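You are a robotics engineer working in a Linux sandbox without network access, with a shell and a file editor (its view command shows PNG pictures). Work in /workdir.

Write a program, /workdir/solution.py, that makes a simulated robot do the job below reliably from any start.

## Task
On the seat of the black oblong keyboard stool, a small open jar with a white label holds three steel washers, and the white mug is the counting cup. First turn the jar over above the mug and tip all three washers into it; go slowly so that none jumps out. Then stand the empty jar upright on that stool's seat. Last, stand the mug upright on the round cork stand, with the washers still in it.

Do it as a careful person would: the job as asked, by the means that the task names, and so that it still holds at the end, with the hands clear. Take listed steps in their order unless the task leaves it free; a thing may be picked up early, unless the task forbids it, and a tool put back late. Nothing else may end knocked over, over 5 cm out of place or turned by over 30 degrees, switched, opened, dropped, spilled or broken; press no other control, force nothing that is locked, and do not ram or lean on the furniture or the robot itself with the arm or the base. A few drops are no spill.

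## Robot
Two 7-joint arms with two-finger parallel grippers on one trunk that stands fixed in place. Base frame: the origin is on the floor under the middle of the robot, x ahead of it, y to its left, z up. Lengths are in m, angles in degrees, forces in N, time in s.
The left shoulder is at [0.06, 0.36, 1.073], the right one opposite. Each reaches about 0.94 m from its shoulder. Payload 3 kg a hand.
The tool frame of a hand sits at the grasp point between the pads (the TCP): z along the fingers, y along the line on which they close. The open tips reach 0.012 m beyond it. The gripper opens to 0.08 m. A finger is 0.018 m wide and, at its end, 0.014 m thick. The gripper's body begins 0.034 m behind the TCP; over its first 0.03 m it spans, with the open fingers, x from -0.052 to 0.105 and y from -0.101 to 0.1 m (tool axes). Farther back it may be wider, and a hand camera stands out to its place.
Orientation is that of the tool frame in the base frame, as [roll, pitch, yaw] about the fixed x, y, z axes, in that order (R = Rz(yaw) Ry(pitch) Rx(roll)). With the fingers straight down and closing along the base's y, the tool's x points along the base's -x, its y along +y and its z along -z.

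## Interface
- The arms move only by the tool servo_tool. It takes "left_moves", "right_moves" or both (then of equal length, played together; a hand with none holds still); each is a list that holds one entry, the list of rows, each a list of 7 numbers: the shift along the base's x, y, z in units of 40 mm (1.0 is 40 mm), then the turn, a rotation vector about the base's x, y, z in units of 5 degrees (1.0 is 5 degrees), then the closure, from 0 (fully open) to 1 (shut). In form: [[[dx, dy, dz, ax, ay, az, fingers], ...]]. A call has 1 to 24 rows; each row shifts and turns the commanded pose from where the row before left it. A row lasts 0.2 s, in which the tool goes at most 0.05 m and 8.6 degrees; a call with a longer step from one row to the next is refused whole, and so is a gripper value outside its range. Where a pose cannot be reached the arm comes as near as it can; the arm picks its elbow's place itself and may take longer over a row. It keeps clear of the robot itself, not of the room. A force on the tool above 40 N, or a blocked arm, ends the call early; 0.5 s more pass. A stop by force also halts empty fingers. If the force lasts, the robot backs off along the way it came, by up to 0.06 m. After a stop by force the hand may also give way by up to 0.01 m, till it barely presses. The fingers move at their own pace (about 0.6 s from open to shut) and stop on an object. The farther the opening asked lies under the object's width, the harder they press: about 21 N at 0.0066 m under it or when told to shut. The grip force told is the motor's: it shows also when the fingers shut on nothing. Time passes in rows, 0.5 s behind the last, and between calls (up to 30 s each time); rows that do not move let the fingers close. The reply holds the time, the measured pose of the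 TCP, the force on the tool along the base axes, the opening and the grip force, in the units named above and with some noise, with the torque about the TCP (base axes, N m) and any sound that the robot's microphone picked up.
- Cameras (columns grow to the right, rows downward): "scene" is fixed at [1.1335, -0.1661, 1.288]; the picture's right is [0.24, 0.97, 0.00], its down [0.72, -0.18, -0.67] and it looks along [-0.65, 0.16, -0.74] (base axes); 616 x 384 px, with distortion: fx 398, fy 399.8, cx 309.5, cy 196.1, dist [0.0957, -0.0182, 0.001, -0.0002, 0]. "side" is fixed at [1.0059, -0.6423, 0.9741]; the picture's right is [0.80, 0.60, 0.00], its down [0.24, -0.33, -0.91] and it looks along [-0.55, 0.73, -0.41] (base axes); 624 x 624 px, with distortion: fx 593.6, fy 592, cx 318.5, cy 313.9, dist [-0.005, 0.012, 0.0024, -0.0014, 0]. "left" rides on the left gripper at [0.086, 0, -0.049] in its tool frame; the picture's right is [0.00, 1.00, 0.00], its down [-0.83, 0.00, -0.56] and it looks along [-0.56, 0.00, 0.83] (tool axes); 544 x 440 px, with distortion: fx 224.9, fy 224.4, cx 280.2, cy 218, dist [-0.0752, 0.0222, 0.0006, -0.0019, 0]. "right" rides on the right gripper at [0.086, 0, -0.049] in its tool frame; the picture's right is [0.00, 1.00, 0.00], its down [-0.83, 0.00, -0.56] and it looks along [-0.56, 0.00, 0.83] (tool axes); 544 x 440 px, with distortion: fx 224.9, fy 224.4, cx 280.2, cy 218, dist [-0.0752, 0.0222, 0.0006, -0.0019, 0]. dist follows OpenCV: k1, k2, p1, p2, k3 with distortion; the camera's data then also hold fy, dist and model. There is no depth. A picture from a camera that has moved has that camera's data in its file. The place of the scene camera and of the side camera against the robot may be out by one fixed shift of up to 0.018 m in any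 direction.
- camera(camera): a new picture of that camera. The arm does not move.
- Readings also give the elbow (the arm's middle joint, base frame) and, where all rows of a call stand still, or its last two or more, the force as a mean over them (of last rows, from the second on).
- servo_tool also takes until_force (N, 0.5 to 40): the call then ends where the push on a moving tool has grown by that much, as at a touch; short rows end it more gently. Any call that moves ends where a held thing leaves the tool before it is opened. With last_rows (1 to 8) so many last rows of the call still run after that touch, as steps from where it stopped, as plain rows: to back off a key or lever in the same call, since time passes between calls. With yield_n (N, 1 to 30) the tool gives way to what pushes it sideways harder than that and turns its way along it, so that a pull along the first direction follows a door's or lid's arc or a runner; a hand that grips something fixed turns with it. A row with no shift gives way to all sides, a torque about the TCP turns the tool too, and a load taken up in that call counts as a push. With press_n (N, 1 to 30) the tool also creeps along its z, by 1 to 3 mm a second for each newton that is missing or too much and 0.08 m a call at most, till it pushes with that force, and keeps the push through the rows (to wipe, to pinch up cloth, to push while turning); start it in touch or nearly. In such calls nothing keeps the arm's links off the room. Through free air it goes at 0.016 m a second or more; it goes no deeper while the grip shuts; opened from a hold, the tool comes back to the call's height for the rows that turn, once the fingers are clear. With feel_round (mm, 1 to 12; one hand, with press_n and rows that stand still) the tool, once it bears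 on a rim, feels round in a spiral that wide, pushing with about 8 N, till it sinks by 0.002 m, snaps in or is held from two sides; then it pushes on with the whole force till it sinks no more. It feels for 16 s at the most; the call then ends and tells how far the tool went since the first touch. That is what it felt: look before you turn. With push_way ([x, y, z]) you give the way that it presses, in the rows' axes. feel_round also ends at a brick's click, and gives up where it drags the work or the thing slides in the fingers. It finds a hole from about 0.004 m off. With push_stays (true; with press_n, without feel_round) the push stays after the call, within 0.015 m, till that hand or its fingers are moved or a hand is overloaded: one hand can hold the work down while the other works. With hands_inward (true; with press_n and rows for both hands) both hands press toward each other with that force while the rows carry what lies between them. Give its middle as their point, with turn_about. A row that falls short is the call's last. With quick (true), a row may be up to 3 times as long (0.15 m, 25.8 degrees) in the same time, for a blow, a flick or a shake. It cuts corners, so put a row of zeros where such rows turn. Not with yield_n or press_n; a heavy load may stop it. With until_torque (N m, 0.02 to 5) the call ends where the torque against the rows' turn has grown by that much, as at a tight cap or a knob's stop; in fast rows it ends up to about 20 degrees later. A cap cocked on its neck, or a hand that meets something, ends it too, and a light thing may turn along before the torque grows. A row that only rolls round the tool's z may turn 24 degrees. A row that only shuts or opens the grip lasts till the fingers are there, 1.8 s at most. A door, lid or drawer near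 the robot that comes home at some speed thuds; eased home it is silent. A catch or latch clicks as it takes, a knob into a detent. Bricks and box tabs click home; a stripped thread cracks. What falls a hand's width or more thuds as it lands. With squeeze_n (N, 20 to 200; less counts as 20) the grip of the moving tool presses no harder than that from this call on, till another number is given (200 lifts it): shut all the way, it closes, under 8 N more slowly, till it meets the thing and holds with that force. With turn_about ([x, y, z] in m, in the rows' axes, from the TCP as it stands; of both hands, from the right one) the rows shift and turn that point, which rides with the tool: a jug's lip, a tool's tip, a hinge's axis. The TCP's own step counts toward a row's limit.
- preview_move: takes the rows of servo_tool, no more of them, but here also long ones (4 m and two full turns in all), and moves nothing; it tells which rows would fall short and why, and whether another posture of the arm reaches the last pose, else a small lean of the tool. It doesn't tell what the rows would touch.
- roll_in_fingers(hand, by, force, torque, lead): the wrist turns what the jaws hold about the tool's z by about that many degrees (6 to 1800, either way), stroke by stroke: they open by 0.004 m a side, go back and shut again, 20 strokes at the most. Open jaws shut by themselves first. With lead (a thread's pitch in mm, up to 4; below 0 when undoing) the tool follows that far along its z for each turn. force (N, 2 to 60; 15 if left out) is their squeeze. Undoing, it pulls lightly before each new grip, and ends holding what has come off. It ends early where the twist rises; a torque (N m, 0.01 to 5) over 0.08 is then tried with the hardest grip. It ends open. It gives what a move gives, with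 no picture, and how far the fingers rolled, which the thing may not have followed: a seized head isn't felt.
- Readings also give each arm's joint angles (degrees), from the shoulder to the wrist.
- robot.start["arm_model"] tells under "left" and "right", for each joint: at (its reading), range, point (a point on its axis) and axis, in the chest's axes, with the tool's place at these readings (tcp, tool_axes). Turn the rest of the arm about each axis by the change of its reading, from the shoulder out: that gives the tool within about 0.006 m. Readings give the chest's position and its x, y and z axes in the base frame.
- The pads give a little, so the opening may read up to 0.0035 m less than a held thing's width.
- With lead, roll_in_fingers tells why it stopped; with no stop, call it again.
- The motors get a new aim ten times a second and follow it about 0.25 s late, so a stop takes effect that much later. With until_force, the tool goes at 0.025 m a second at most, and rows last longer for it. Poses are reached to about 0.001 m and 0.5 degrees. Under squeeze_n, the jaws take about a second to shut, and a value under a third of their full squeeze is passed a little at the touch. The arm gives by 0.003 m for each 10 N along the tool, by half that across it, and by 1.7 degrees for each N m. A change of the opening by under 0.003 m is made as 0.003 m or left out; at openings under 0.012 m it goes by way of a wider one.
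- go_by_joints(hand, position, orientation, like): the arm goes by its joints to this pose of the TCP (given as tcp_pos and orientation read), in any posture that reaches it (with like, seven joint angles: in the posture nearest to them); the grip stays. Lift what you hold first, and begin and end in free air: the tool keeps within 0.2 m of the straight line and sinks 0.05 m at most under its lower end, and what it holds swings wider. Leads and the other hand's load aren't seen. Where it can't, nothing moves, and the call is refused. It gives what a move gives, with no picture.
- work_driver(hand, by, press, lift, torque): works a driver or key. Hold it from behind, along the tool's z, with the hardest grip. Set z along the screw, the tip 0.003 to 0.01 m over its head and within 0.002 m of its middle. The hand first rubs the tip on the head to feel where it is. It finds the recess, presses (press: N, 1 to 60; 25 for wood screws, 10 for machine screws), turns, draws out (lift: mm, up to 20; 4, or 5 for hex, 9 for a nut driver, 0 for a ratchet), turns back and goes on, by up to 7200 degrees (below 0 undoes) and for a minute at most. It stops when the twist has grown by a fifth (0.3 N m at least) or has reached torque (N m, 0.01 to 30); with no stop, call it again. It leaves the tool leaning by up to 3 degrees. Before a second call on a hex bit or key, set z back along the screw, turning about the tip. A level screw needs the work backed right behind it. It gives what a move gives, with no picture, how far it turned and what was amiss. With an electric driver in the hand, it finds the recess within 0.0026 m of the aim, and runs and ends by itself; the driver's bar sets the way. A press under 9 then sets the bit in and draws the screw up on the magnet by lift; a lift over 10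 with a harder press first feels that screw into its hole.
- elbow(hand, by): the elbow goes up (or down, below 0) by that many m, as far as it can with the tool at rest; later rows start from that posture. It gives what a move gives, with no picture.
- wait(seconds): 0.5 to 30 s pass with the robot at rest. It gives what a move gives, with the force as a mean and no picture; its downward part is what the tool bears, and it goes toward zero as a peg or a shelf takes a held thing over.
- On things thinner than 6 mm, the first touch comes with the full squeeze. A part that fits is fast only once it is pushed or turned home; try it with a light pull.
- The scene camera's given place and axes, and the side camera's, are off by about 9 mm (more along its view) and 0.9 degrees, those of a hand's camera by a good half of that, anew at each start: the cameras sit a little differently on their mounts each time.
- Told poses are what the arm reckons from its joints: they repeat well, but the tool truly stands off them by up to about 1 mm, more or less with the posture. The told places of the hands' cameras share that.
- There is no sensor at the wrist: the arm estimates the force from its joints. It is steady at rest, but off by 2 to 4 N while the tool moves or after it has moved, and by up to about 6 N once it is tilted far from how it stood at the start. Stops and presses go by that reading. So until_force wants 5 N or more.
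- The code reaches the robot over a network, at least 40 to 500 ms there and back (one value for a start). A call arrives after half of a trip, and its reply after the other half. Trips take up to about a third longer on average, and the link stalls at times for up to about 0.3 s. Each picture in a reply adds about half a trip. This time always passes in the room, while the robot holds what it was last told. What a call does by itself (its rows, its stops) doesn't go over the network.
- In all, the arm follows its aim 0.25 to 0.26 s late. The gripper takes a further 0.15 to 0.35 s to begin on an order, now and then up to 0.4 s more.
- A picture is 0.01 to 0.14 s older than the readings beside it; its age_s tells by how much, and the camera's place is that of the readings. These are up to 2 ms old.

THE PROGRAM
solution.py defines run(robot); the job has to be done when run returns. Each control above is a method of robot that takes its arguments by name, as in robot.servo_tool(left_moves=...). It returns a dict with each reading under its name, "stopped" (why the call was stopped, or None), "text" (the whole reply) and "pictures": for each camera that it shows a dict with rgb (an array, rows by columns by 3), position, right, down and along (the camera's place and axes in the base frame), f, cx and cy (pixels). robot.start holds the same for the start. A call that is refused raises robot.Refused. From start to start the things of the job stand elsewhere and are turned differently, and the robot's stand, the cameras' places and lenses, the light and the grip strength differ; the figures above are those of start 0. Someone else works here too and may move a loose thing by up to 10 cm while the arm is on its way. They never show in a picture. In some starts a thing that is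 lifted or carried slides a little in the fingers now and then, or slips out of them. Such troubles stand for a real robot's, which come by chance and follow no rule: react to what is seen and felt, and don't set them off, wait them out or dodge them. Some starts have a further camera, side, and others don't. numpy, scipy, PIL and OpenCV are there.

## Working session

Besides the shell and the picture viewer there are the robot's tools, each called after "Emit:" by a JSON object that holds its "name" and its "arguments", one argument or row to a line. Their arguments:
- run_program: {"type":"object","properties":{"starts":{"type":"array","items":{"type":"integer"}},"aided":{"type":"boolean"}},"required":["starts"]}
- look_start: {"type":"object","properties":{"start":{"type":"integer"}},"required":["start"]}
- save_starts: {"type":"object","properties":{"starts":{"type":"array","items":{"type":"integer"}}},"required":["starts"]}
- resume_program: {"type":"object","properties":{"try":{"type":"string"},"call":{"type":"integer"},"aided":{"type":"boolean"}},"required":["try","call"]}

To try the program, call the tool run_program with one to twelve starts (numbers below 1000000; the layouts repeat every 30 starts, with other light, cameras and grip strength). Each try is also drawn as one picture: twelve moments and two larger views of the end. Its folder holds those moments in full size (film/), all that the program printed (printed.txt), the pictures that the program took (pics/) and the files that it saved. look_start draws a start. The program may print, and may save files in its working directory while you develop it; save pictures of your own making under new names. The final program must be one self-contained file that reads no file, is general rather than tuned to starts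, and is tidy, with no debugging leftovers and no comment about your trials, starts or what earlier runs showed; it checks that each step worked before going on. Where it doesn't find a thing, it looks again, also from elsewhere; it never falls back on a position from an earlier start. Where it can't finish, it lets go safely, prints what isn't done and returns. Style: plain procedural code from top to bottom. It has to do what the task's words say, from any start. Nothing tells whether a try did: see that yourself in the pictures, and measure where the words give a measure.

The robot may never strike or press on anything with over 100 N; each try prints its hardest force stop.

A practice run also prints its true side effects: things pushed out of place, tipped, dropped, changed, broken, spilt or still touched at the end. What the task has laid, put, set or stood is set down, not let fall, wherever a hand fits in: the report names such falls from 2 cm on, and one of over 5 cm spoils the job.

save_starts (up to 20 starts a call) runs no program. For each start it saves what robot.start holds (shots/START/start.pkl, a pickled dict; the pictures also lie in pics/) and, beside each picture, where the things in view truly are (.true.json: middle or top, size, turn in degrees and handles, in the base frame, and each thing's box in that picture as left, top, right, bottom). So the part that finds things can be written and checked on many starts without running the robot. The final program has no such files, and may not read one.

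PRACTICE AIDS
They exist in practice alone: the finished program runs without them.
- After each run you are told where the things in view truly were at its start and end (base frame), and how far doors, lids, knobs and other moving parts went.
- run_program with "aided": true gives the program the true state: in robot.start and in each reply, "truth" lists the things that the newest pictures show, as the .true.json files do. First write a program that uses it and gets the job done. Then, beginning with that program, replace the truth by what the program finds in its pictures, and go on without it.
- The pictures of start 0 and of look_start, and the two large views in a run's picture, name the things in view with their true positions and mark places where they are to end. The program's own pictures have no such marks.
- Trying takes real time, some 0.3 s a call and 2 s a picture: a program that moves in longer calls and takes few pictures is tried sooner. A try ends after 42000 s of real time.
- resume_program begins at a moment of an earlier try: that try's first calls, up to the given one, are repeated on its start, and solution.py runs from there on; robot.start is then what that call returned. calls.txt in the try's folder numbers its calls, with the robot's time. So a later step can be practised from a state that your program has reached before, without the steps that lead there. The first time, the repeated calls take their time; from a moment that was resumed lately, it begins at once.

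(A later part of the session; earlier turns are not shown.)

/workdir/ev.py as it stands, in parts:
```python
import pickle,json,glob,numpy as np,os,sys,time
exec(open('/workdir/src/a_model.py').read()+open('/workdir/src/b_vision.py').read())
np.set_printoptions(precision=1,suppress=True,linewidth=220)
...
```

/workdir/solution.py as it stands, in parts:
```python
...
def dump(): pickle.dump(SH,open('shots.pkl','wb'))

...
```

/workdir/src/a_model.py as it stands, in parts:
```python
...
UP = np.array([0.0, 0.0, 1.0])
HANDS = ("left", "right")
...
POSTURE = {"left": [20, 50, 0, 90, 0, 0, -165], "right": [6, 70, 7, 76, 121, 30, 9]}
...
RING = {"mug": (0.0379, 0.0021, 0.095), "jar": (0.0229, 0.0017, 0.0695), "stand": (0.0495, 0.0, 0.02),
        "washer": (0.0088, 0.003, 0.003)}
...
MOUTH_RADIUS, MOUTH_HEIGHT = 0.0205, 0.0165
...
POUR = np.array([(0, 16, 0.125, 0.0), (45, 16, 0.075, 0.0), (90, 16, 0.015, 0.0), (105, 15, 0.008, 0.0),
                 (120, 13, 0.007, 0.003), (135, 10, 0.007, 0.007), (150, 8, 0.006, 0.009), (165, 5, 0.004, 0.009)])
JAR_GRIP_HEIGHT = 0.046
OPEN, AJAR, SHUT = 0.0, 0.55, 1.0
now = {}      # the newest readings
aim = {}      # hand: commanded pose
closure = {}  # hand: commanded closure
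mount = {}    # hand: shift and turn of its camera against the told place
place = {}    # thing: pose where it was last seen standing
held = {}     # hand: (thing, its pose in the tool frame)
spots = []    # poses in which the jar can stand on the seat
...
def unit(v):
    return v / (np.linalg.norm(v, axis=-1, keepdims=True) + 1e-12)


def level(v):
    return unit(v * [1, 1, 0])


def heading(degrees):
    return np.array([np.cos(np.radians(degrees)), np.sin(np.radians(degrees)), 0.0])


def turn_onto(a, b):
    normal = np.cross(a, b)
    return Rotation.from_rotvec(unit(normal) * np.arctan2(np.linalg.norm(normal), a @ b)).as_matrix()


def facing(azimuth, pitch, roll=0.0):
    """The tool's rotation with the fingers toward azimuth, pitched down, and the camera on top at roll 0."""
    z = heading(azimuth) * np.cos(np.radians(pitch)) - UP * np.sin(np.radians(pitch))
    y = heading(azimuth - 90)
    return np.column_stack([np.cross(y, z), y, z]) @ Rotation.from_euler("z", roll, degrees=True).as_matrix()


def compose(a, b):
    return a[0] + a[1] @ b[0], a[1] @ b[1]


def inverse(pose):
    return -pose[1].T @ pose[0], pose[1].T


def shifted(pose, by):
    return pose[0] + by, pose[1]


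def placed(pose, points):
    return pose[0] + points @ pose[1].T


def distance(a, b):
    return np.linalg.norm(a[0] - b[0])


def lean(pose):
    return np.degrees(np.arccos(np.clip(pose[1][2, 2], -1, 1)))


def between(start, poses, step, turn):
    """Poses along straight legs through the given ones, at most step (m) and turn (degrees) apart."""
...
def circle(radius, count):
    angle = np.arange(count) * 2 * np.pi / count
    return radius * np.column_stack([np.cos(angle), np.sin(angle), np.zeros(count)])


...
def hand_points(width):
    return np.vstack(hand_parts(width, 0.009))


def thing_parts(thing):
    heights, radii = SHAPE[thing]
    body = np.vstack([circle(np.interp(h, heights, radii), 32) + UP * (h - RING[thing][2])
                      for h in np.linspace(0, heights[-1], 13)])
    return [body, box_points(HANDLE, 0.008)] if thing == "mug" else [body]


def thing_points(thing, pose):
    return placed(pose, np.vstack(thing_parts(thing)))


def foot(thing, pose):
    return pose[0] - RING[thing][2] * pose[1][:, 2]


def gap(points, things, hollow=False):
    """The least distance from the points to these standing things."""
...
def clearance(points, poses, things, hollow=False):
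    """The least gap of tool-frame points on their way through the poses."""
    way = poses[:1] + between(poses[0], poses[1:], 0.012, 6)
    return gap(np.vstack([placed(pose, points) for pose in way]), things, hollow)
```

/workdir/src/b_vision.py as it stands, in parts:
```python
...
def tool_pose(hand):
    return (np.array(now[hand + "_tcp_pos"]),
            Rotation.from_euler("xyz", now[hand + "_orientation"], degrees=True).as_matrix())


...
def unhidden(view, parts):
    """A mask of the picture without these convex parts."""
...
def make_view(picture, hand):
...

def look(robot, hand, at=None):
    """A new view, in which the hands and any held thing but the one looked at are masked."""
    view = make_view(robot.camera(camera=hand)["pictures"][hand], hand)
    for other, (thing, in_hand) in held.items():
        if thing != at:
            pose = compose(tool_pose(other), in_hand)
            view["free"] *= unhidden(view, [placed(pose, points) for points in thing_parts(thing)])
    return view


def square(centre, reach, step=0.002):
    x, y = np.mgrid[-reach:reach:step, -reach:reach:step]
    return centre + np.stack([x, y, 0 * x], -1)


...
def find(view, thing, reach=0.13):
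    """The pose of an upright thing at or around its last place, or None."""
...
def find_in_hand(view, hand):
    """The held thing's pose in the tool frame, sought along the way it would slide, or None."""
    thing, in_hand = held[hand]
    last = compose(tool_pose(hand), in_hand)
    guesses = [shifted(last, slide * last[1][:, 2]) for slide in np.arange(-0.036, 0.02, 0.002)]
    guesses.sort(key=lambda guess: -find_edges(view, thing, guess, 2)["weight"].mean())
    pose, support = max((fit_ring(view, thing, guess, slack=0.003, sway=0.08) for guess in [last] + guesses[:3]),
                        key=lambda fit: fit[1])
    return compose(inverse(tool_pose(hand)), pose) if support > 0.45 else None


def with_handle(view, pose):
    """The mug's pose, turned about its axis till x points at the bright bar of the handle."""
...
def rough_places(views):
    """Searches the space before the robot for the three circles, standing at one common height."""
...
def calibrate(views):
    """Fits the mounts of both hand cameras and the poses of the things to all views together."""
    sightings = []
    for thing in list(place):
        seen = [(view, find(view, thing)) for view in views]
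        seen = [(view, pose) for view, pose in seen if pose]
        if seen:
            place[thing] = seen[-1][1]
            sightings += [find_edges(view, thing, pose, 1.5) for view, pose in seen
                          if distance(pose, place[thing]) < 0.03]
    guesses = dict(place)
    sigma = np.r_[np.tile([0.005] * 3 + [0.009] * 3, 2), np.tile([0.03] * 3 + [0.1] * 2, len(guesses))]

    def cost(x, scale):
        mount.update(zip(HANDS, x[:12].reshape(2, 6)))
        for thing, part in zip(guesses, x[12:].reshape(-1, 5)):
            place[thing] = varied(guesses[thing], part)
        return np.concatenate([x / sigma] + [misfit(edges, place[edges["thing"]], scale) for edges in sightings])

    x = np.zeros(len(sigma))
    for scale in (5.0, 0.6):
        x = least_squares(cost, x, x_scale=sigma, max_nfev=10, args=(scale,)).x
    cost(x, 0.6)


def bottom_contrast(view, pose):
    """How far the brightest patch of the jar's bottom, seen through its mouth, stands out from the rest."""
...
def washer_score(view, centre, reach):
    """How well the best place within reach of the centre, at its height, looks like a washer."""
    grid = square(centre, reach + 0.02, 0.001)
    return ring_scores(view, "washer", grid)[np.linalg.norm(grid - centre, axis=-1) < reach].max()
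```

```bash
cd /workdir/src && python3 - <<'EOF'
s=open('b_vision.py').read()
a=s.index('def look(');b=s.index('def square(')
s=s[:a]+'''def look(robot, hand, past=None):
    """A new view in which the hands are masked, and with them the thing that it has to look past."""
    view = make_view(robot.camera(camera=hand)["pictures"][hand], hand)
    for other, (thing, in_hand) in held.items():
        place[thing] = compose(tool_pose(other), in_hand)
    if past:
        view["free"] *= unhidden(view, [placed(place[past], points) for points in thing_parts(past)])
    return view


'''+s[b:]
s=s.replace('''    thing, in_hand = held[hand]
    last = compose(tool_pose(hand), in_hand)
''','''    thing = held[hand][0]
    last = place[thing]
''')
open('b_vision.py','w').write(s)
EOF
cat > c_motion.py <<'EOF'
# ---------------------------------------------------------------- moving

def rows_through(hand, poses):
    rows, last = [], aim[hand]
    for pose in poses:
        turn = Rotation.from_matrix(pose[1] @ last[1].T).as_rotvec(degrees=True)
        rows.append([*map(float, (pose[0] - last[0]) / 0.04), *map(float, turn / 5), closure[hand]])
        last = pose
    return rows


def reachable(robot, hand, poses):
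    reply = robot.preview_move(**{hand + "_moves": [rows_through(hand, poses)]})
    return "fall short" not in reply["text"]


def glide(robot, hand, poses, step=0.025, turn=6, **options):
    """Moves through the poses with step (m) and turn (degrees) a row. Tells whether it got there."""
    way = between(aim[hand], poses, step, turn)
    for first in range(0, len(way), 24):
        part = way[first:first + 24]
        now.update(robot.servo_tool(**{hand + "_moves": [rows_through(hand, part)]}, **options))
        aim[hand] = part[-1]
        if now["stopped"] or distance(tool_pose(hand), aim[hand]) > 0.006:
            aim[hand] = tool_pose(hand)
            if "left the tool" in (now["stopped"] or ""):
                held.pop(hand, None)
            return False
    return True


def set_fingers(robot, hand, value):
    if value != SHUT:
        held.pop(hand, None)
    closure[hand] = value
    glide(robot, hand, [aim[hand]])


def others(hand):
    return [thing for thing in place if hand not in held or thing != held[hand][0]]


def load_points(hand):
    """Points on the hand and on what it holds, in the tool frame."""
    points = hand_points(now[hand + "_width"])
    return np.vstack([points, thing_points(*held[hand])]) if hand in held else points


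def travel(robot, hand, goal, step=0.025, turn=6):
    """Goes to the goal, straight or else as low over the things as is clear."""
    start, points, things = aim[hand], load_points(hand), others(hand)
    margin = min(0.015, clearance(points, [start], things), clearance(points, [goal], things)) - 0.002
    way = [start, goal]
    for rise in np.arange(0, 0.2, 0.015):
        if clearance(points, way[-3:-1] if len(way) > 2 else way, things) >= max(margin, 0.003):
            break
        top = max(start[0][2], goal[0][2]) + rise
        way = [start] + [shifted(pose, UP * (top - pose[0][2])) for pose in (start, goal)] + [goal]
    return glide(robot, hand, way[1:], step, turn)


def camera_at(position, azimuth, pitch):
    rotation = facing(azimuth, pitch)
    return position - rotation @ CAMERA, rotation


def watch_from(robot, hand, position):
    return travel(robot, hand, camera_at(position, *GAZE[hand]), step=0.035, turn=7)


def park(robot, hand):
    """Puts a free hand to its own side, from where it sees the mug."""
    side = 1 if hand == "left" else -1
    mug, jar = place["mug"][0], place["jar"][0]
    y = side * max(side * mug[1] + 0.13, side * jar[1] + (0.2 if hand == "left" else 0.02))
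    return watch_from(robot, hand, np.array([mug[0], y, mug[2] + 0.25]))


def inspect(robot, hand, thing, height=0.18):
    """Looks down on a thing, from other places too if need be, and notes its pose. Returns the view or None."""
    offsets = [(0, 0, 0), (0, 0, 0.1), (0, 0.08, 0.07), (0, -0.08, 0.07), (-0.08, 0, 0.07), (0.06, 0, 0.07)]
    offset = offsets.pop(0)
    for _ in range(9):
        over = place[thing][0]
        watch_from(robot, hand, over + UP * height + offset)
        view = look(robot, hand, past="mug" if thing == "stand" else None)
        pose = find(view, thing, reach=0.13 if not any(offset) else 0.2)
        if pose:
            place[thing] = with_handle(view, pose) if thing == "mug" else pose
            if np.linalg.norm(pose[0] - over - offset) < 0.02:
                return view
            offset = (0, 0, 0)
        elif offsets:
            offset = offsets.pop(0)
        else:
            break
    print("I cannot find the", thing, "standing upright.")
    return None


def confirmed(view, thing, tolerance=0.006):
    """Tells whether the thing stands where it was, and notes its pose if it is seen."""
    last, pose = place[thing], find(view, thing)
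    place[thing] = pose or last
    return bool(pose) and distance(pose, last) < tolerance


def grasp(robot, hand, thing, widths):
    set_fingers(robot, hand, SHUT)
    if widths[0] < now[hand + "_width"] < widths[1]:
        held[hand] = (thing, compose(inverse(tool_pose(hand)), place[thing]))
    return hand in held


def measure_hold(robot, hand):
    """Looks how the held thing sits in the fingers now. Returns the view, or None where it is not seen."""
    for _ in range(2):
        if hand in held:
            view = look(robot, hand)
            in_hand = find_in_hand(view, hand)
            if in_hand:
                held[hand] = (held[hand][0], in_hand)
                place[held[hand][0]] = compose(tool_pose(hand), in_hand)
                return view
    return None


def hand_for(hand, goal, rotation):
    """The tool pose near this rotation that brings the held thing's circle and axis to those of the goal."""
    centre, frame = held[hand][1]
    rotation = turn_onto(rotation @ frame[:, 2], goal[1][:, 2]) @ rotation
    return goal[0] - rotation @ centre, rotation


def lower(robot, hand, goal):
    """Lowers the held thing till it bears on what lies at the goal. Tells whether it stands there."""
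    for _ in range(3):
        glide(robot, hand, [shifted(goal, -0.008 * UP)], step=0.002, until_force=6)
        if hand not in held or aim[hand][0][2] < goal[0][2] + 0.004:
            return True
        if measure_hold(robot, hand):
            thing = held[hand][0]
            goal = hand_for(hand, spot_below(thing), aim[hand][1])
    return False


EOF
```

```text
(no output)
```

```bash
cd /workdir/src && python3 - <<'EOF'
s=open('c_motion.py').read()
a=s.index('def lower(')
s=s[:a]+'''def lower(robot, hand, goal, tolerance):
    """Lowers the held thing toward the goal till it bears on something. Tells whether that is at the goal."""
    thing = held[hand][0]
    for _ in range(3):
        target = shifted(hand_for(hand, goal, aim[hand][1]), -0.01 * UP)
        touched = not glide(robot, hand, [target], step=0.002, until_force=6)
        measure_hold(robot, hand)
        if hand not in held or not touched:
            break
        if place[thing][0][2] < goal[0][2] + tolerance:
            return True
        glide(robot, hand, [shifted(aim[hand], 0.004 * UP)])
    return False


'''
s=s.replace('''        if now["stopped"] or distance(tool_pose(hand), aim[hand]) > 0.006:
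            aim[hand] = tool_pose(hand)
            if "left the tool" in (now["stopped"] or ""):
                held.pop(hand, None)
            return False
''','''        if "left the tool" in (now["stopped"] or "") or now[hand + "_width"] < 0.002:
            held.pop(hand, None)
        if now["stopped"] or distance(tool_pose(hand), aim[hand]) > 0.006:
            aim[hand] = tool_pose(hand)
            return False
''')
s=s.replace('''def set_fingers(''','''def swing(robot, hand, pose):
    """Brings an arm into its working posture, in free air."""
    angles = Rotation.from_matrix(pose[1]).as_euler("xyz", degrees=True)
    now.update(robot.go_by_joints(hand=hand, position=pose[0].tolist(), orientation=angles.tolist(),
                                  like=POSTURE[hand]))
    aim[hand] = tool_pose(hand)


def set_fingers(''')
open('c_motion.py','w').write(s)
s=open('b_vision.py').read()
s=s.replace('''                          if distance(pose, place[thing]) < 0.03]
''','''                          if distance(pose, place[thing]) < 0.03]
        else:
            del place[thing]
''')
open('b_vision.py','w').write(s)
EOF
cat > d_task.py <<'EOF'
# ---------------------------------------------------------------- finding the things

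def survey(robot):
    """Finds the things and calibrates the hand cameras on them. Tells whether jar and mug were found."""
    views = [look(robot, hand) for hand in HANDS]
    place.update(rough_places(views))
    for x, y in ((0.1, -0.05), (-0.12, 0.1)):
        if "mug" not in place or "jar" not in place:
            for hand, side in zip(HANDS, (1, -1)):
                glide(robot, hand, [shifted(aim[hand], np.array([x, side * y, 0.01]))])
            views = [look(robot, hand) for hand in HANDS]
            place.update(rough_places(views))
    if "mug" not in place or "jar" not in place:
        return False
    mug, jar = place["mug"][0], place["jar"][0]
    stations = {"left": [camera_at(mug + [0, 0.1, 0.26], -25, 65), camera_at(mug + [0, -0.03, 0.19], -35, 55),
                         camera_at(mug + [0.04, 0.09, 0.17], -15, 82)],
                "right": [camera_at(jar + [0, 0, 0.29], 40, 45), camera_at(jar + [0, 0.03, 0.21], 30, 62),
                          camera_at(jar + [-0.06, -0.08, 0.2], 50, 16)]}
    for hand in HANDS:
        swing(robot, hand, stations[hand][0])
        for station in stations[hand]:
            glide(robot, hand, [station], step=0.035, turn=7)
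            views.append(look(robot, hand))
        park(robot, hand)
    calibrate(views)
    return "mug" in place and "jar" in place


# ---------------------------------------------------------------- the jar

def jar_grasp(pose, azimuth):
    """The tool's way to a jar in this pose, from above and behind, ending in the grasp."""
    rotation = turn_onto(UP, pose[1][:, 2]) @ facing(azimuth, 16)
    back = -level(rotation[:, 2])
    hold = (foot("jar", pose) + JAR_GRIP_HEIGHT * pose[1][:, 2] + 0.004 * back, rotation)
    return [shifted(hold, 0.07 * back + 0.1 * UP), shifted(hold, 0.06 * back + 0.02 * UP), hold]


def choose_grasp(robot, poses):
    """The first of these jar poses that the open hand can reach with room to spare, and from which azimuth."""
    points, choices = hand_points(0.08), []
    for rank, pose in enumerate(poses):
        for azimuth in range(-40, 101, 10):
            room = clearance(points, jar_grasp(pose, azimuth), ("mug", "stand"))
            if room > 0.002:
                choices.append((0.001 * rank + 0.00005 * abs(azimuth - 48) - min(room, 0.012), rank, azimuth))
    for _, rank, azimuth in sorted(choices)[:20]:
        way = jar_grasp(poses[rank], azimuth)
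        if reachable(robot, "right", [way[0], way[2]]):
            return poses[rank], azimuth
    return None, None


def take_jar(robot):
    """Grasps the jar from the side and lifts it a little away from the mug. Tells whether it is held."""
    pose, azimuth = choose_grasp(robot, [place["jar"]])
    if pose is None:
        print("The hand has no room to grasp the jar.")
        return False
    way = jar_grasp(pose, azimuth)
    if not (travel(robot, "right", way[0]) and confirmed(look(robot, "right"), "jar")
            and confirmed(look(robot, "left"), "mug")):
        return False
    if not (glide(robot, "right", way[1:2], step=0.02) and confirmed(look(robot, "right"), "jar")):
        return False
    hold = jar_grasp((place["jar"][0], pose[1]), azimuth)[2]
    if not (glide(robot, "right", [hold], step=0.005, until_force=12) and confirmed(look(robot, "right"), "jar")
            and grasp(robot, "right", "jar", (0.052, 0.062))):
        release_jar(robot)
        return False
    mug = thing_points("mug", place["mug"])
    away = level(pose[0] - mug[np.argmin(np.linalg.norm(mug - pose[0], axis=1))])
    lift = [shifted(hold, 0.003 * away + 0.008 * UP), shifted(hold, 0.012 * away + 0.025 * UP)]
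    return glide(robot, "right", lift, step=0.006)


def pour_way(azimuth):
    """Tool poses that turn the held jar over, its lip as low over the mug as is clear, and their rolls."""
    rim = place["mug"][0]
    seat = foot("mug", place["mug"])[2]
    centre, frame = held["right"][1]
    hand, jar = hand_points(now["right_width"]), thing_points(*held["right"])
    rolls, poses, rises = np.arange(0, POUR[-1, 0] + 1, 7.5), [], []
    for roll in rolls:
        pitch, beside, before = (np.interp(roll, POUR[:, 0], POUR[:, k]) for k in (1, 2, 3))
        rotation = facing(azimuth, pitch, -roll)
        axis = rotation @ frame[:, 2]
        downhill = unit(axis * axis[2] - UP) * min(1, roll / 60)
        lip = rotation @ centre + MOUTH_HEIGHT * axis + MOUTH_RADIUS * downhill
        pose = (rim + 0.014 * UP + beside * heading(azimuth - 90) - before * heading(azimuth) - lip, rotation)
        rise = 0.0
        while True:
            hand_at, jar_at = (placed(shifted(pose, rise * UP), points) for points in (hand, jar))
            if (gap(hand_at, ("mug", "stand")) > 0.004 and gap(jar_at, ("mug", "stand")) > 0.0115
                    and min(hand_at[:, 2].min(), jar_at[:, 2].min()) > seat + 0.02):
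                break
            rise += 0.003
        poses.append(pose)
        rises.append(rise)
    rises = [max(rises[max(k - 1, 0):k + 2]) if roll < 100 else rises[k] for k, roll in enumerate(rolls)]
    return [shifted(pose, rise * UP) for pose, rise in zip(poses, rises)], rolls, np.array(rises)


def choose_pour(robot):
    """The azimuth from which the jar can be turned over lowest."""
    choices = []
    for azimuth in range(-18, 43, 6):
        way, rolls, rises = pour_way(azimuth)
        choices.append((rises[rolls > 110].mean() + 0.0001 * abs(azimuth - 18), azimuth, way))
    for _, azimuth, way in sorted(choices, key=lambda choice: choice[0]):
        if reachable(robot, "right", way):
            return azimuth
    return None


def jar_sits_well(robot):
    """Tells whether the pads still lie on the jar's straight wall."""
    if not measure_hold(robot, "right"):
        return False
    grip_height = placed(inverse(held["right"][1]), np.zeros(3))[2] + RING["jar"][2]
    return abs(grip_height - JAR_GRIP_HEIGHT) < 0.009


def tip_jar(robot):
    """Turns the jar over above the mug and upright again. Tells whether it went all the way."""
    azimuth = choose_pour(robot) if jar_sits_well(robot) else None
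    if azimuth is None:
        return False
    if not (travel(robot, "right", pour_way(azimuth)[0][0], step=0.01, turn=4) and jar_sits_well(robot)
            and confirmed(look(robot, "left", past="jar"), "mug")):
        return False
    way, rolls, _ = pour_way(azimuth)
    flat = np.searchsorted(rolls, 91)
    tipped = (glide(robot, "right", way[:flat], step=0.012, turn=4)
              and confirmed(look(robot, "left", past="jar"), "mug")
              and glide(robot, "right", way[flat:], step=0.004, turn=1.5))
    if tipped:
        now.update(robot.wait(seconds=1.5))
    back = way[::-1]
    if not tipped:
        height = place["mug"][0][2] + 0.13
        back = [shifted(pose, UP * (height - pose[0][2])) for pose in (aim["right"], way[0])]
    if not glide(robot, "right", back, step=0.012, turn=4):
        glide(robot, "right", [shifted(aim["right"], 0.08 * UP), shifted(way[0], 0.12 * UP)], step=0.012, turn=4)
    return tipped


def bring_jar_back(robot):
    """Brings the jar just over a free spot of the seat, near where it stood. Returns the spot or None."""
    confirmed(look(robot, "left", past="jar"), "mug")
    free = []
    for spot in spots:
        for offset in np.vstack([circle(radius, 12) for radius in (0.012, 0.025, 0.04)]):
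            pose = shifted(spot, turn_onto(UP, spot[1][:, 2]) @ offset)
            if gap(thing_points("jar", pose), ("mug", "stand")) > 0.022:
                free.append(pose)
    spot, azimuth = choose_grasp(robot, free[:12])
    measure_hold(robot, "right")
    if spot is None or "right" not in held:
        return None
    over = shifted(hand_for("right", spot, facing(azimuth, 16)), 0.02 * UP)
    travel(robot, "right", over, step=0.01, turn=4)
    return spot


def release_jar(robot):
    set_fingers(robot, "right", OPEN)
    pose = aim["right"]
    back = -level(pose[1][:, 2])
    glide(robot, "right", [shifted(pose, 0.06 * back + 0.02 * UP), shifted(pose, 0.07 * back + 0.1 * UP)], step=0.015)


def jar_is_empty(view):
    contrast = view and bottom_contrast(view, place["jar"])
    return contrast is not None and contrast < 0.4


def empty_jar(robot, undone):
    """Tips the washers into the mug and stands the jar on the seat. Tells whether both are done."""
    for _ in range(7):
        view = inspect(robot, "left", "mug")
        if view is None:
            return False
        washers_in_mug = washer_score(view, foot("mug", place["mug"]) + 0.009 * UP, 0.026) > 0.35
        park(robot, "left")
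        view = inspect(robot, "right", "jar")
        if view is None:
            return False
        if jar_is_empty(view):
            undone.remove(STEPS[1])
            if washers_in_mug:
                undone.remove(STEPS[0])
            park(robot, "right")
            return True
        spots.append(place["jar"])
        spot = None
        if take_jar(robot):
            for _ in range(3):
                tipped = tip_jar(robot)
                spot = bring_jar_back(robot) if "right" in held else None
                if not tipped or spot is None or jar_is_empty(measure_hold(robot, "right")):
                    break
        let_go_of_jar(robot, spot)
        park(robot, "right")
    return False


def let_go_of_jar(robot, spot=None):
    """Sets a held jar down on the seat and takes the open hand away."""
    for _ in range(2):
        if "right" in held:
            spot = spot or bring_jar_back(robot)
        if "right" in held and spot and lower(robot, "right", spot, 0.015):
            break
        spot = None
    if closure["right"] != OPEN:
        release_jar(robot)


# ---------------------------------------------------------------- the mug

def on_stand():
    """The mug's pose in the middle of the stand."""
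    centre, frame = place["stand"]
    return centre + RING["mug"][2] * frame[:, 2], frame


def mug_pinch(azimuth, pitch, side, depth):
    rim, frame = place["mug"]
    rotation = turn_onto(UP, frame[:, 2]) @ facing(azimuth, pitch)
    return rim - side * RING["mug"][0] * rotation[:, 1] - depth * frame[:, 2], rotation


def choose_pinch(robot):
    """A deep pinch on the mug's wall that has room and is within reach, here and at the stand."""
    points = hand_points(0.08 * (1 - AJAR))
    for side in (1, -1):
        for pitch, depth in ((78, 0.023), (68, 0.018)):
            for azimuth in (-25, -10, -40, 5, -55, 20):
                pinch = mug_pinch(azimuth, pitch, side, depth)
                there = shifted(pinch, on_stand()[0] - place["mug"][0])
                if (clearance(points, [shifted(pinch, 0.06 * UP), pinch], place, hollow=True) > 0.002
                        and gap(placed(there, points), ["jar"]) > 0.005
                        and reachable(robot, "left", [pinch, shifted(there, 0.025 * UP), there])):
                    return azimuth, pitch, side, depth
    return None


def take_mug(robot):
    """Pinches the mug's wall from above. Tells whether it is held."""
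    choice = choose_pinch(robot)
    if choice is None:
        print("The hand has no room to grasp the mug.")
        return False
    closure["left"] = AJAR
    if not (travel(robot, "left", shifted(mug_pinch(*choice), 0.06 * UP)) and confirmed(look(robot, "left"), "mug")):
        return False
    return (glide(robot, "left", [mug_pinch(*choice)], step=0.005, until_force=12)
            and confirmed(look(robot, "left"), "mug") and grasp(robot, "left", "mug", (0.002, 0.012)))


def carry_mug(robot):
    """Carries the mug over the stand in short legs, checking its hold and the stand, and lowers it there."""
    origin = place["mug"]
    for leg in range(8):
        if not measure_hold(robot, "left"):
            return
        in_place = any(confirmed(look(robot, hand, past="mug"), "stand") for hand in HANDS)
        to_go = (on_stand()[0] - place["mug"][0]) * [1, 1, 0]
        pinch_depth = -placed(inverse(held["left"][1]), np.zeros(3))[2]
        below = (np.r_[place["mug"][0][:2], origin[0][2]], origin[1])
        if pinch_depth < 0.01 and gap(thing_points("mug", below), ("jar", "stand")) > 0.005:
            lower(robot, "left", below, 0.008)
            return
        if leg and in_place and np.linalg.norm(to_go) < 0.005 and lower(robot, "left", on_stand(), 0.006):
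            return
        if "left" not in held:
            return
        goal = shifted(hand_for("left", on_stand(), aim["left"][1]), 0.022 * UP)
        if leg == 0:
            goal = shifted(aim["left"], UP * max(goal[0][2] - aim["left"][0][2], 0.02))
        elif np.linalg.norm(to_go) > 0.125:
            goal = shifted(goal, -0.105 * unit(to_go))
        travel(robot, "left", goal, step=0.01, turn=3)
    if "left" in held:
        travel(robot, "left", shifted(hand_for("left", origin, aim["left"][1]), 0.04 * UP), step=0.01, turn=3)


def let_go_of_mug(robot):
    """Sets a held mug down on what is under it and takes the hand away."""
    if closure["left"] == SHUT:
        set_fingers(robot, "left", AJAR)
    if closure["left"] == AJAR:
        glide(robot, "left", [shifted(aim["left"], 0.07 * UP)], step=0.012)
        closure["left"] = OPEN


def find_stand(robot):
    """Looks for the stand at its last place and then on both sides of the mug."""
    seat = foot("mug", place["mug"])
    guesses = [place["stand"]] if "stand" in place else []
    for guess in guesses + [(seat + [0, y, RING["stand"][2]], np.eye(3)) for y in (0.16, -0.04)]:
        place["stand"] = guess
        if inspect(robot, "left", "stand", height=0.27):
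            return True
    del place["stand"]
    return False


def stand_mug(robot, undone):
    """Stands the mug on the cork stand, and checks from both sides that it is there."""
    for _ in range(7):
        if inspect(robot, "left", "mug") is None:
            return
        if ("stand" in place and distance(place["mug"], on_stand()) < 0.012
                and confirmed(look(robot, "right", past="mug"), "stand")):
            undone.remove(STEPS[2])
            return
        if not find_stand(robot):
            return
        if take_mug(robot):
            carry_mug(robot)
        let_go_of_mug(robot)


# ---------------------------------------------------------------- the job

STEPS = ("tipping the washers into the mug", "standing the empty jar on the seat", "standing the mug on the cork stand")


def run(robot):
    for store in (now, place, held, spots):
        store.clear()
    now.update(robot.start)
    for hand in HANDS:
        aim[hand], closure[hand], mount[hand] = tool_pose(hand), OPEN, np.zeros(6)
    undone = list(STEPS)
    if survey(robot) and empty_jar(robot, undone):
        stand_mug(robot, undone)
        park(robot, "left")
    print("Not done: " + "; ".join(undone) + "." if undone else "All done.")
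EOF
cat > z_dev.py <<'EOF'


# ================= dev wrapper
import pickle, time, traceback
_LOG = open('log.txt', 'w'); _SH = []; _T = {}
def _log(*a): print('%.1f' % now.get('time_s', 0), *a, file=_LOG, flush=True)
def _f(x):
    if isinstance(x, np.ndarray): return str(np.round(x, 4).tolist()) if x.size < 8 else 'arr'
    if isinstance(x, tuple) and len(x) == 2 and isinstance(x[1], np.ndarray) and x[1].shape == (3, 3): return f'P{_f(x[0])}z{_f(x[1][:,2].round(2))}'
    if isinstance(x, dict): return 'view:' + x.get('hand', '') if 'rgb' in x else 'dict'
    if isinstance(x, (list, tuple)): return '[' + ','.join(map(_f, x)) + ']' if len(x) < 5 else f'list{len(x)}'
    if isinstance(x, float): return '%.3f' % x
    if isinstance(x, _Robot): return ''
    return str(x)
def _wrap(name):
    f = globals()[name]
    def g(*a, **k):
        r = f(*a, **k); _log('  ' * (name in ('find', 'glide', 'reachable')), name, *map(_f, a), *[f'{n}={_f(v)}' for n, v in k.items()], '->', _f(r))
        if name == 'find' and r and a[1] in _T: _log('      err', a[1], ((r[0] - _T[a[1]]) * 1000).round(1))
        if name == 'calibrate': _log('mount', *[_f(m) for m in mount.values()], *[f'{t} {((place[t][0] - _T[t]) * 1000).round(1)}' for t in place if t in _T])
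        return r
    globals()[name] = g
for _n in ('find find_in_hand glide reachable inspect confirmed calibrate choose_grasp choose_pour choose_pinch take_jar tip_jar '
           'jar_sits_well bring_jar_back lower grasp take_mug carry_mug bottom_contrast washer_score').split(): _wrap(_n)
class _Robot:
    def __init__(s, robot): s.robot = robot; s.start = robot.start; s.Refused = robot.Refused; s.n = 0
    def __getattr__(s, name):
        def call(**k):
            r = getattr(s.robot, name)(**k); s.n += 1
            for t in r.get('truth', []):
                c = np.array(t.get('centre', [0, 0, 0.]))
                if t['name'] == 'small jar': _T['jar'] = c + [0.0018, 0, 0.0265]
                if t['name'] == 'cork record stand': _T['stand'] = c + [0, 0, 0.01]
                if t['name'] == 'mug': _T['mug'] = c - 0.0168 * heading(t['yaw']) + [0, 0, 0.0475]
            if name == 'camera':
                _SH.append({**{a: b for a, b in now.items() if a != 'arm_model'}, **r, 'tag': str(len(_SH)), 'mount': dict(mount), 'place': dict(place), 'held': dict(held)}); _log('picture', len(_SH) - 1, k['camera'])
            else:
                known = ('time_s', 'left_', 'right_', 'chest')
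                for l in r['text'].split('\n'):
                    if not l.startswith(known): _log('    TEXT', name, s.n, l[:230])
                if name != 'preview_move':
                    h = 'left' if 'left_moves' in k or k.get('hand') == 'left' else 'right'
                    _log('        ', name, s.n, h, r[h + '_tcp_pos'], 'w', r[h + '_width'], 'F', r[h + '_contact_force'], 'q', r[h + '_joint angles'])
            return r
        return call
_run = run
def run(robot):
    try: _run(_Robot(robot))
    except Exception: traceback.print_exc(file=_LOG); _LOG.flush(); print(traceback.format_exc()[-600:])
    finally: pickle.dump(_SH, open('shots.pkl', 'wb'))
EOF
cd /workdir && cat > mk.sh <<'EOF'
#!/bin/bash
cd /workdir/src; cat a_model.py b_vision.py c_motion.py d_task.py > ../solution.py
[ "$1" = dev ] && cat z_dev.py >> ../solution.py
python3 -c "import ast;ast.parse(open('/workdir/solution.py').read())"
EOF
./mk.sh dev; cat > t7.py <<'EOF'
import numpy as np,time
exec(''.join(open('src/'+f).read() for f in('a_model.py','b_vision.py','c_motion.py','d_task.py')))
np.set_printoptions(precision=1,suppress=True,linewidth=220)
def fr(ax,yaw=0): return turn_onto(UP,unit(np.array(ax)))@Rotation.from_euler('z',yaw,degrees=True).as_matrix()
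place.update(mug=(np.array([.6525,-.054,.5615]),fr([.015,-.012,1],-92)),jar=(np.array([.654,-.16,.5355]),fr([.057,-.01,1])),stand=(np.array([.667,.134,.484]),fr([.015,.085,1])))
t=time.time()
print([(az,round(1000*clearance(hand_points(.08),jar_grasp(place['jar'],az),('mug','stand')))) for az in range(-40,101,10)],time.time()-t)
hold=jar_grasp(place['jar'],50)[2]; held['right']=('jar',compose(inverse(hold),place['jar'])); now['right_width']=.057
for az in range(-18,43,6):
    t=time.time();w,r,ri=pour_way(az); print(az,ri*1000,'%.2f'%(time.time()-t))
w,r,ri=pour_way(18)
for p,a in zip(w,r): print(a,(p[0]-place['mug'][0])*1000,'%.0f'%lean(compose(p,held['right'][1])))
print(clearance(hand_points(.057),w,['mug']),clearance(thing_points(*held['right']),w,['mug']))
for pitch,depth in ((78,.023),(78,.02),(68,.018),(85,.026)):
    print([round(1000*clearance(hand_points(.036),[shifted(mug_pinch(az,pitch,s,depth),.06*UP),mug_pinch(az,pitch,s,depth)],place,True),1) for s in(1,-1) for az in(-25,-10,-40,5)])
EOF
python3 t7.py
```

```text
[(-40, 0), (-30, 0), (-20, 0), (-10, 0), (0, 0), (10, 0), (20, 0), (30, 0), (40, 6), (50, 12), (60, 18), (70, 23), (80, 29), (90, 34), (100, 36)] 0.09011363983154297
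-18 [21. 24. 24. 24. 12. 15. 18. 18. 18. 18. 18. 18. 15. 12.  3.  3.  3.  3.  3.  3.  3.  3.  3.] 0.04
-12 [21. 27. 30. 30. 30. 30. 30. 30. 27. 27. 24. 21. 15. 12.  3.  3.  3.  3.  3.  3.  3.  3.  3.] 0.04
-6 [21. 27. 30. 30. 30. 30. 30. 30. 27. 27. 24. 21. 15. 12.  3.  3.  3.  3.  3.  3.  3.  3.  3.] 0.04
0 [21. 24. 30. 30. 30. 30. 30. 30. 27. 27. 24. 21. 15.  9.  3.  3.  3.  3.  3.  3.  3.  3.  3.] 0.04
6 [36. 39. 39. 39. 39. 39. 39. 33. 30. 30. 27. 27. 21. 15.  6.  3.  3.  3.  3.  3.  3.  3.  3.] 0.05
12 [36. 42. 45. 45. 45. 39. 39. 36. 36. 33. 30. 27. 21. 15.  6.  3.  3.  3.  3.  3.  3.  3.  3.] 0.05
18 [36. 42. 45. 45. 45. 39. 39. 36. 36. 30. 30. 27. 21. 15.  6.  3.  3.  3.  3.  3.  3.  3.  3.] 0.05
24 [36. 39. 39. 39. 39. 36. 36. 33. 30. 27. 27. 24. 21. 18. 15.  9.  6.  3.  3.  3.  3.  3.  3.] 0.05
30 [45. 51. 57. 57. 57. 57. 57. 54. 51. 45. 45. 42. 39. 42. 42. 36. 27. 15.  3.  3.  3.  3.  3.] 0.08
36 [45. 54. 60. 69. 72. 72. 72. 72. 69. 66. 63. 60. 57. 54. 45. 42. 30. 15.  3.  3.  3.  3.  3.] 0.10
42 [48. 57. 66. 72. 75. 75. 75. 72. 69. 66. 63. 60. 57. 54. 48. 42. 27. 15.  3.  3.  3.  3.  3.] 0.10
0.0 [  34.8 -120.2    9.9] 0
7.5 [  34.8 -119.5   16.5] 7
15.0 [  34.9 -118.6   21.5] 14
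22.5 [  35.2 -117.2   24.6] 22
30.0 [  35.5 -115.2   29. ] 29
37.5 [  35.7 -112.3   28.3] 36
45.0 [  35.8 -108.5   34.6] 43
52.5 [  35.1 -102.    38.7] 50
60.0 [ 34.  -94.4  46.3] 57
67.5 [ 32.1 -84.6  46. ] 65
75.0 [ 29.8 -74.1  51.7] 72
82.5 [ 27.2 -62.9  54.2] 79
90.0 [ 24.4 -51.1  53.5] 86
97.5 [ 23.1 -45.   52.6] 93
105.0 [ 21.4 -38.3  48.3] 100
112.5 [ 18.6 -34.6  49.7] 107
120.0 [ 15.2 -30.5  53.5] 114
127.5 [ 10.9 -26.9  56.8] 121
135.0 [  6.1 -23.2  59.5] 128
142.5 [  1.9 -18.8  61.4] 135
150.0 [ -2.8 -14.8  62.7] 142
157.5 [ -7.2 -10.6  63.4] 148
165.0 [-11.8  -7.6  63.4] 154
0.004583331255811778 0.012773579051846173
[np.float64(3.5), np.float64(3.5), np.float64(3.5), np.float64(3.5), np.float64(3.4), np.float64(0.0), np.float64(3.5), np.float64(0.0)]
[np.float64(6.5), np.float64(6.5), np.float64(6.5), np.float64(6.5), np.float64(3.4), np.float64(0.0), np.float64(6.5), np.float64(0.0)]
[np.float64(2.9), np.float64(2.9), np.float64(2.9), np.float64(2.9), np.float64(2.0), np.float64(0.0), np.float64(2.9), np.float64(0.0)]
[np.float64(3.9), np.float64(3.9), np.float64(3.9), np.float64(3.9), np.float64(3.9), np.float64(0.0), np.float64(3.9), np.float64(0.0)]
```

Emit:
{"name": "run_program", "arguments": {
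  "starts": [0,7],
  "aided": true
}}

```text
start 0: the program ran to its end; ended at 146 s after 92 calls; force stops 0; side effects: none; picture: runs/009_start0/film.png
truly, at the start (base frame, m): small jar middle [0.652, -0.11, 0.509], turned -90.0 degrees; mug middle [0.652, -0.021, 0.514], turned -92.0 degrees; washer middle [0.65, -0.11, 0.472], turned -90.0 degrees; washer middle [0.65, -0.11, 0.474], turned -90.0 degrees; washer middle [0.65, -0.11, 0.477], turned -90.0 degrees; stool seat top [0.651, -0.002, 0.468], turned -100.0 degrees; cork record stand middle [0.668, 0.181, 0.474], turned -89.0 degrees
truly, at the end (base frame, m): small jar middle [0.655, -0.132, 0.509], turned -90.0 degrees; mug middle [0.665, 0.165, 0.533], turned -92.0 degrees; washer middle [0.647, 0.183, 0.496], turned 115.0 degrees; washer middle [0.649, 0.176, 0.495], turned 72.0 degrees; washer middle [0.666, 0.18, 0.493], turned 150.0 degrees; stool seat top [0.651, -0.002, 0.468], turned -100.0 degrees; cork record stand middle [0.668, 0.181, 0.474], turned -89.0 degrees; keyboard stool middle [0.651, -0.002, 0.234], turned -100.0 degrees
All done.

start 7: the program ran to its end; ended at 161 s after 95 calls; force stops 0; side effects: none; picture: runs/009_start7/film.png
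truly, at the start (base frame, m): small jar middle [0.652, -0.21, 0.509], turned -90.0 degrees; mug middle [0.652, -0.121, 0.514], turned -92.0 degrees; washer middle [0.65, -0.21, 0.472], turned -90.0 degrees; washer middle [0.65, -0.21, 0.474], turned -90.0 degrees; washer middle [0.65, -0.21, 0.477], turned -90.0 degrees; stool seat top [0.651, -0.102, 0.468], turned -100.0 degrees; cork record stand middle [0.668, 0.086, 0.474], turned -90.0 degrees
truly, at the end (base frame, m): small jar middle [0.571, -0.198, 0.509], turned -73.0 degrees; mug middle [0.666, 0.07, 0.533], turned -93.0 degrees; washer middle [0.652, 0.097, 0.491], turned -78.0 degrees; washer middle [0.686, 0.079, 0.493], turned -120.0 degrees; washer middle [0.68, 0.077, 0.495], turned 9.0 degrees; stool seat top [0.651, -0.102, 0.468], turned -100.0 degrees; cork record stand middle [0.668, 0.086, 0.474], turned -90.0 degrees; keyboard stool middle [0.651, -0.102, 0.234], turned -100.0 degrees
All done.
```

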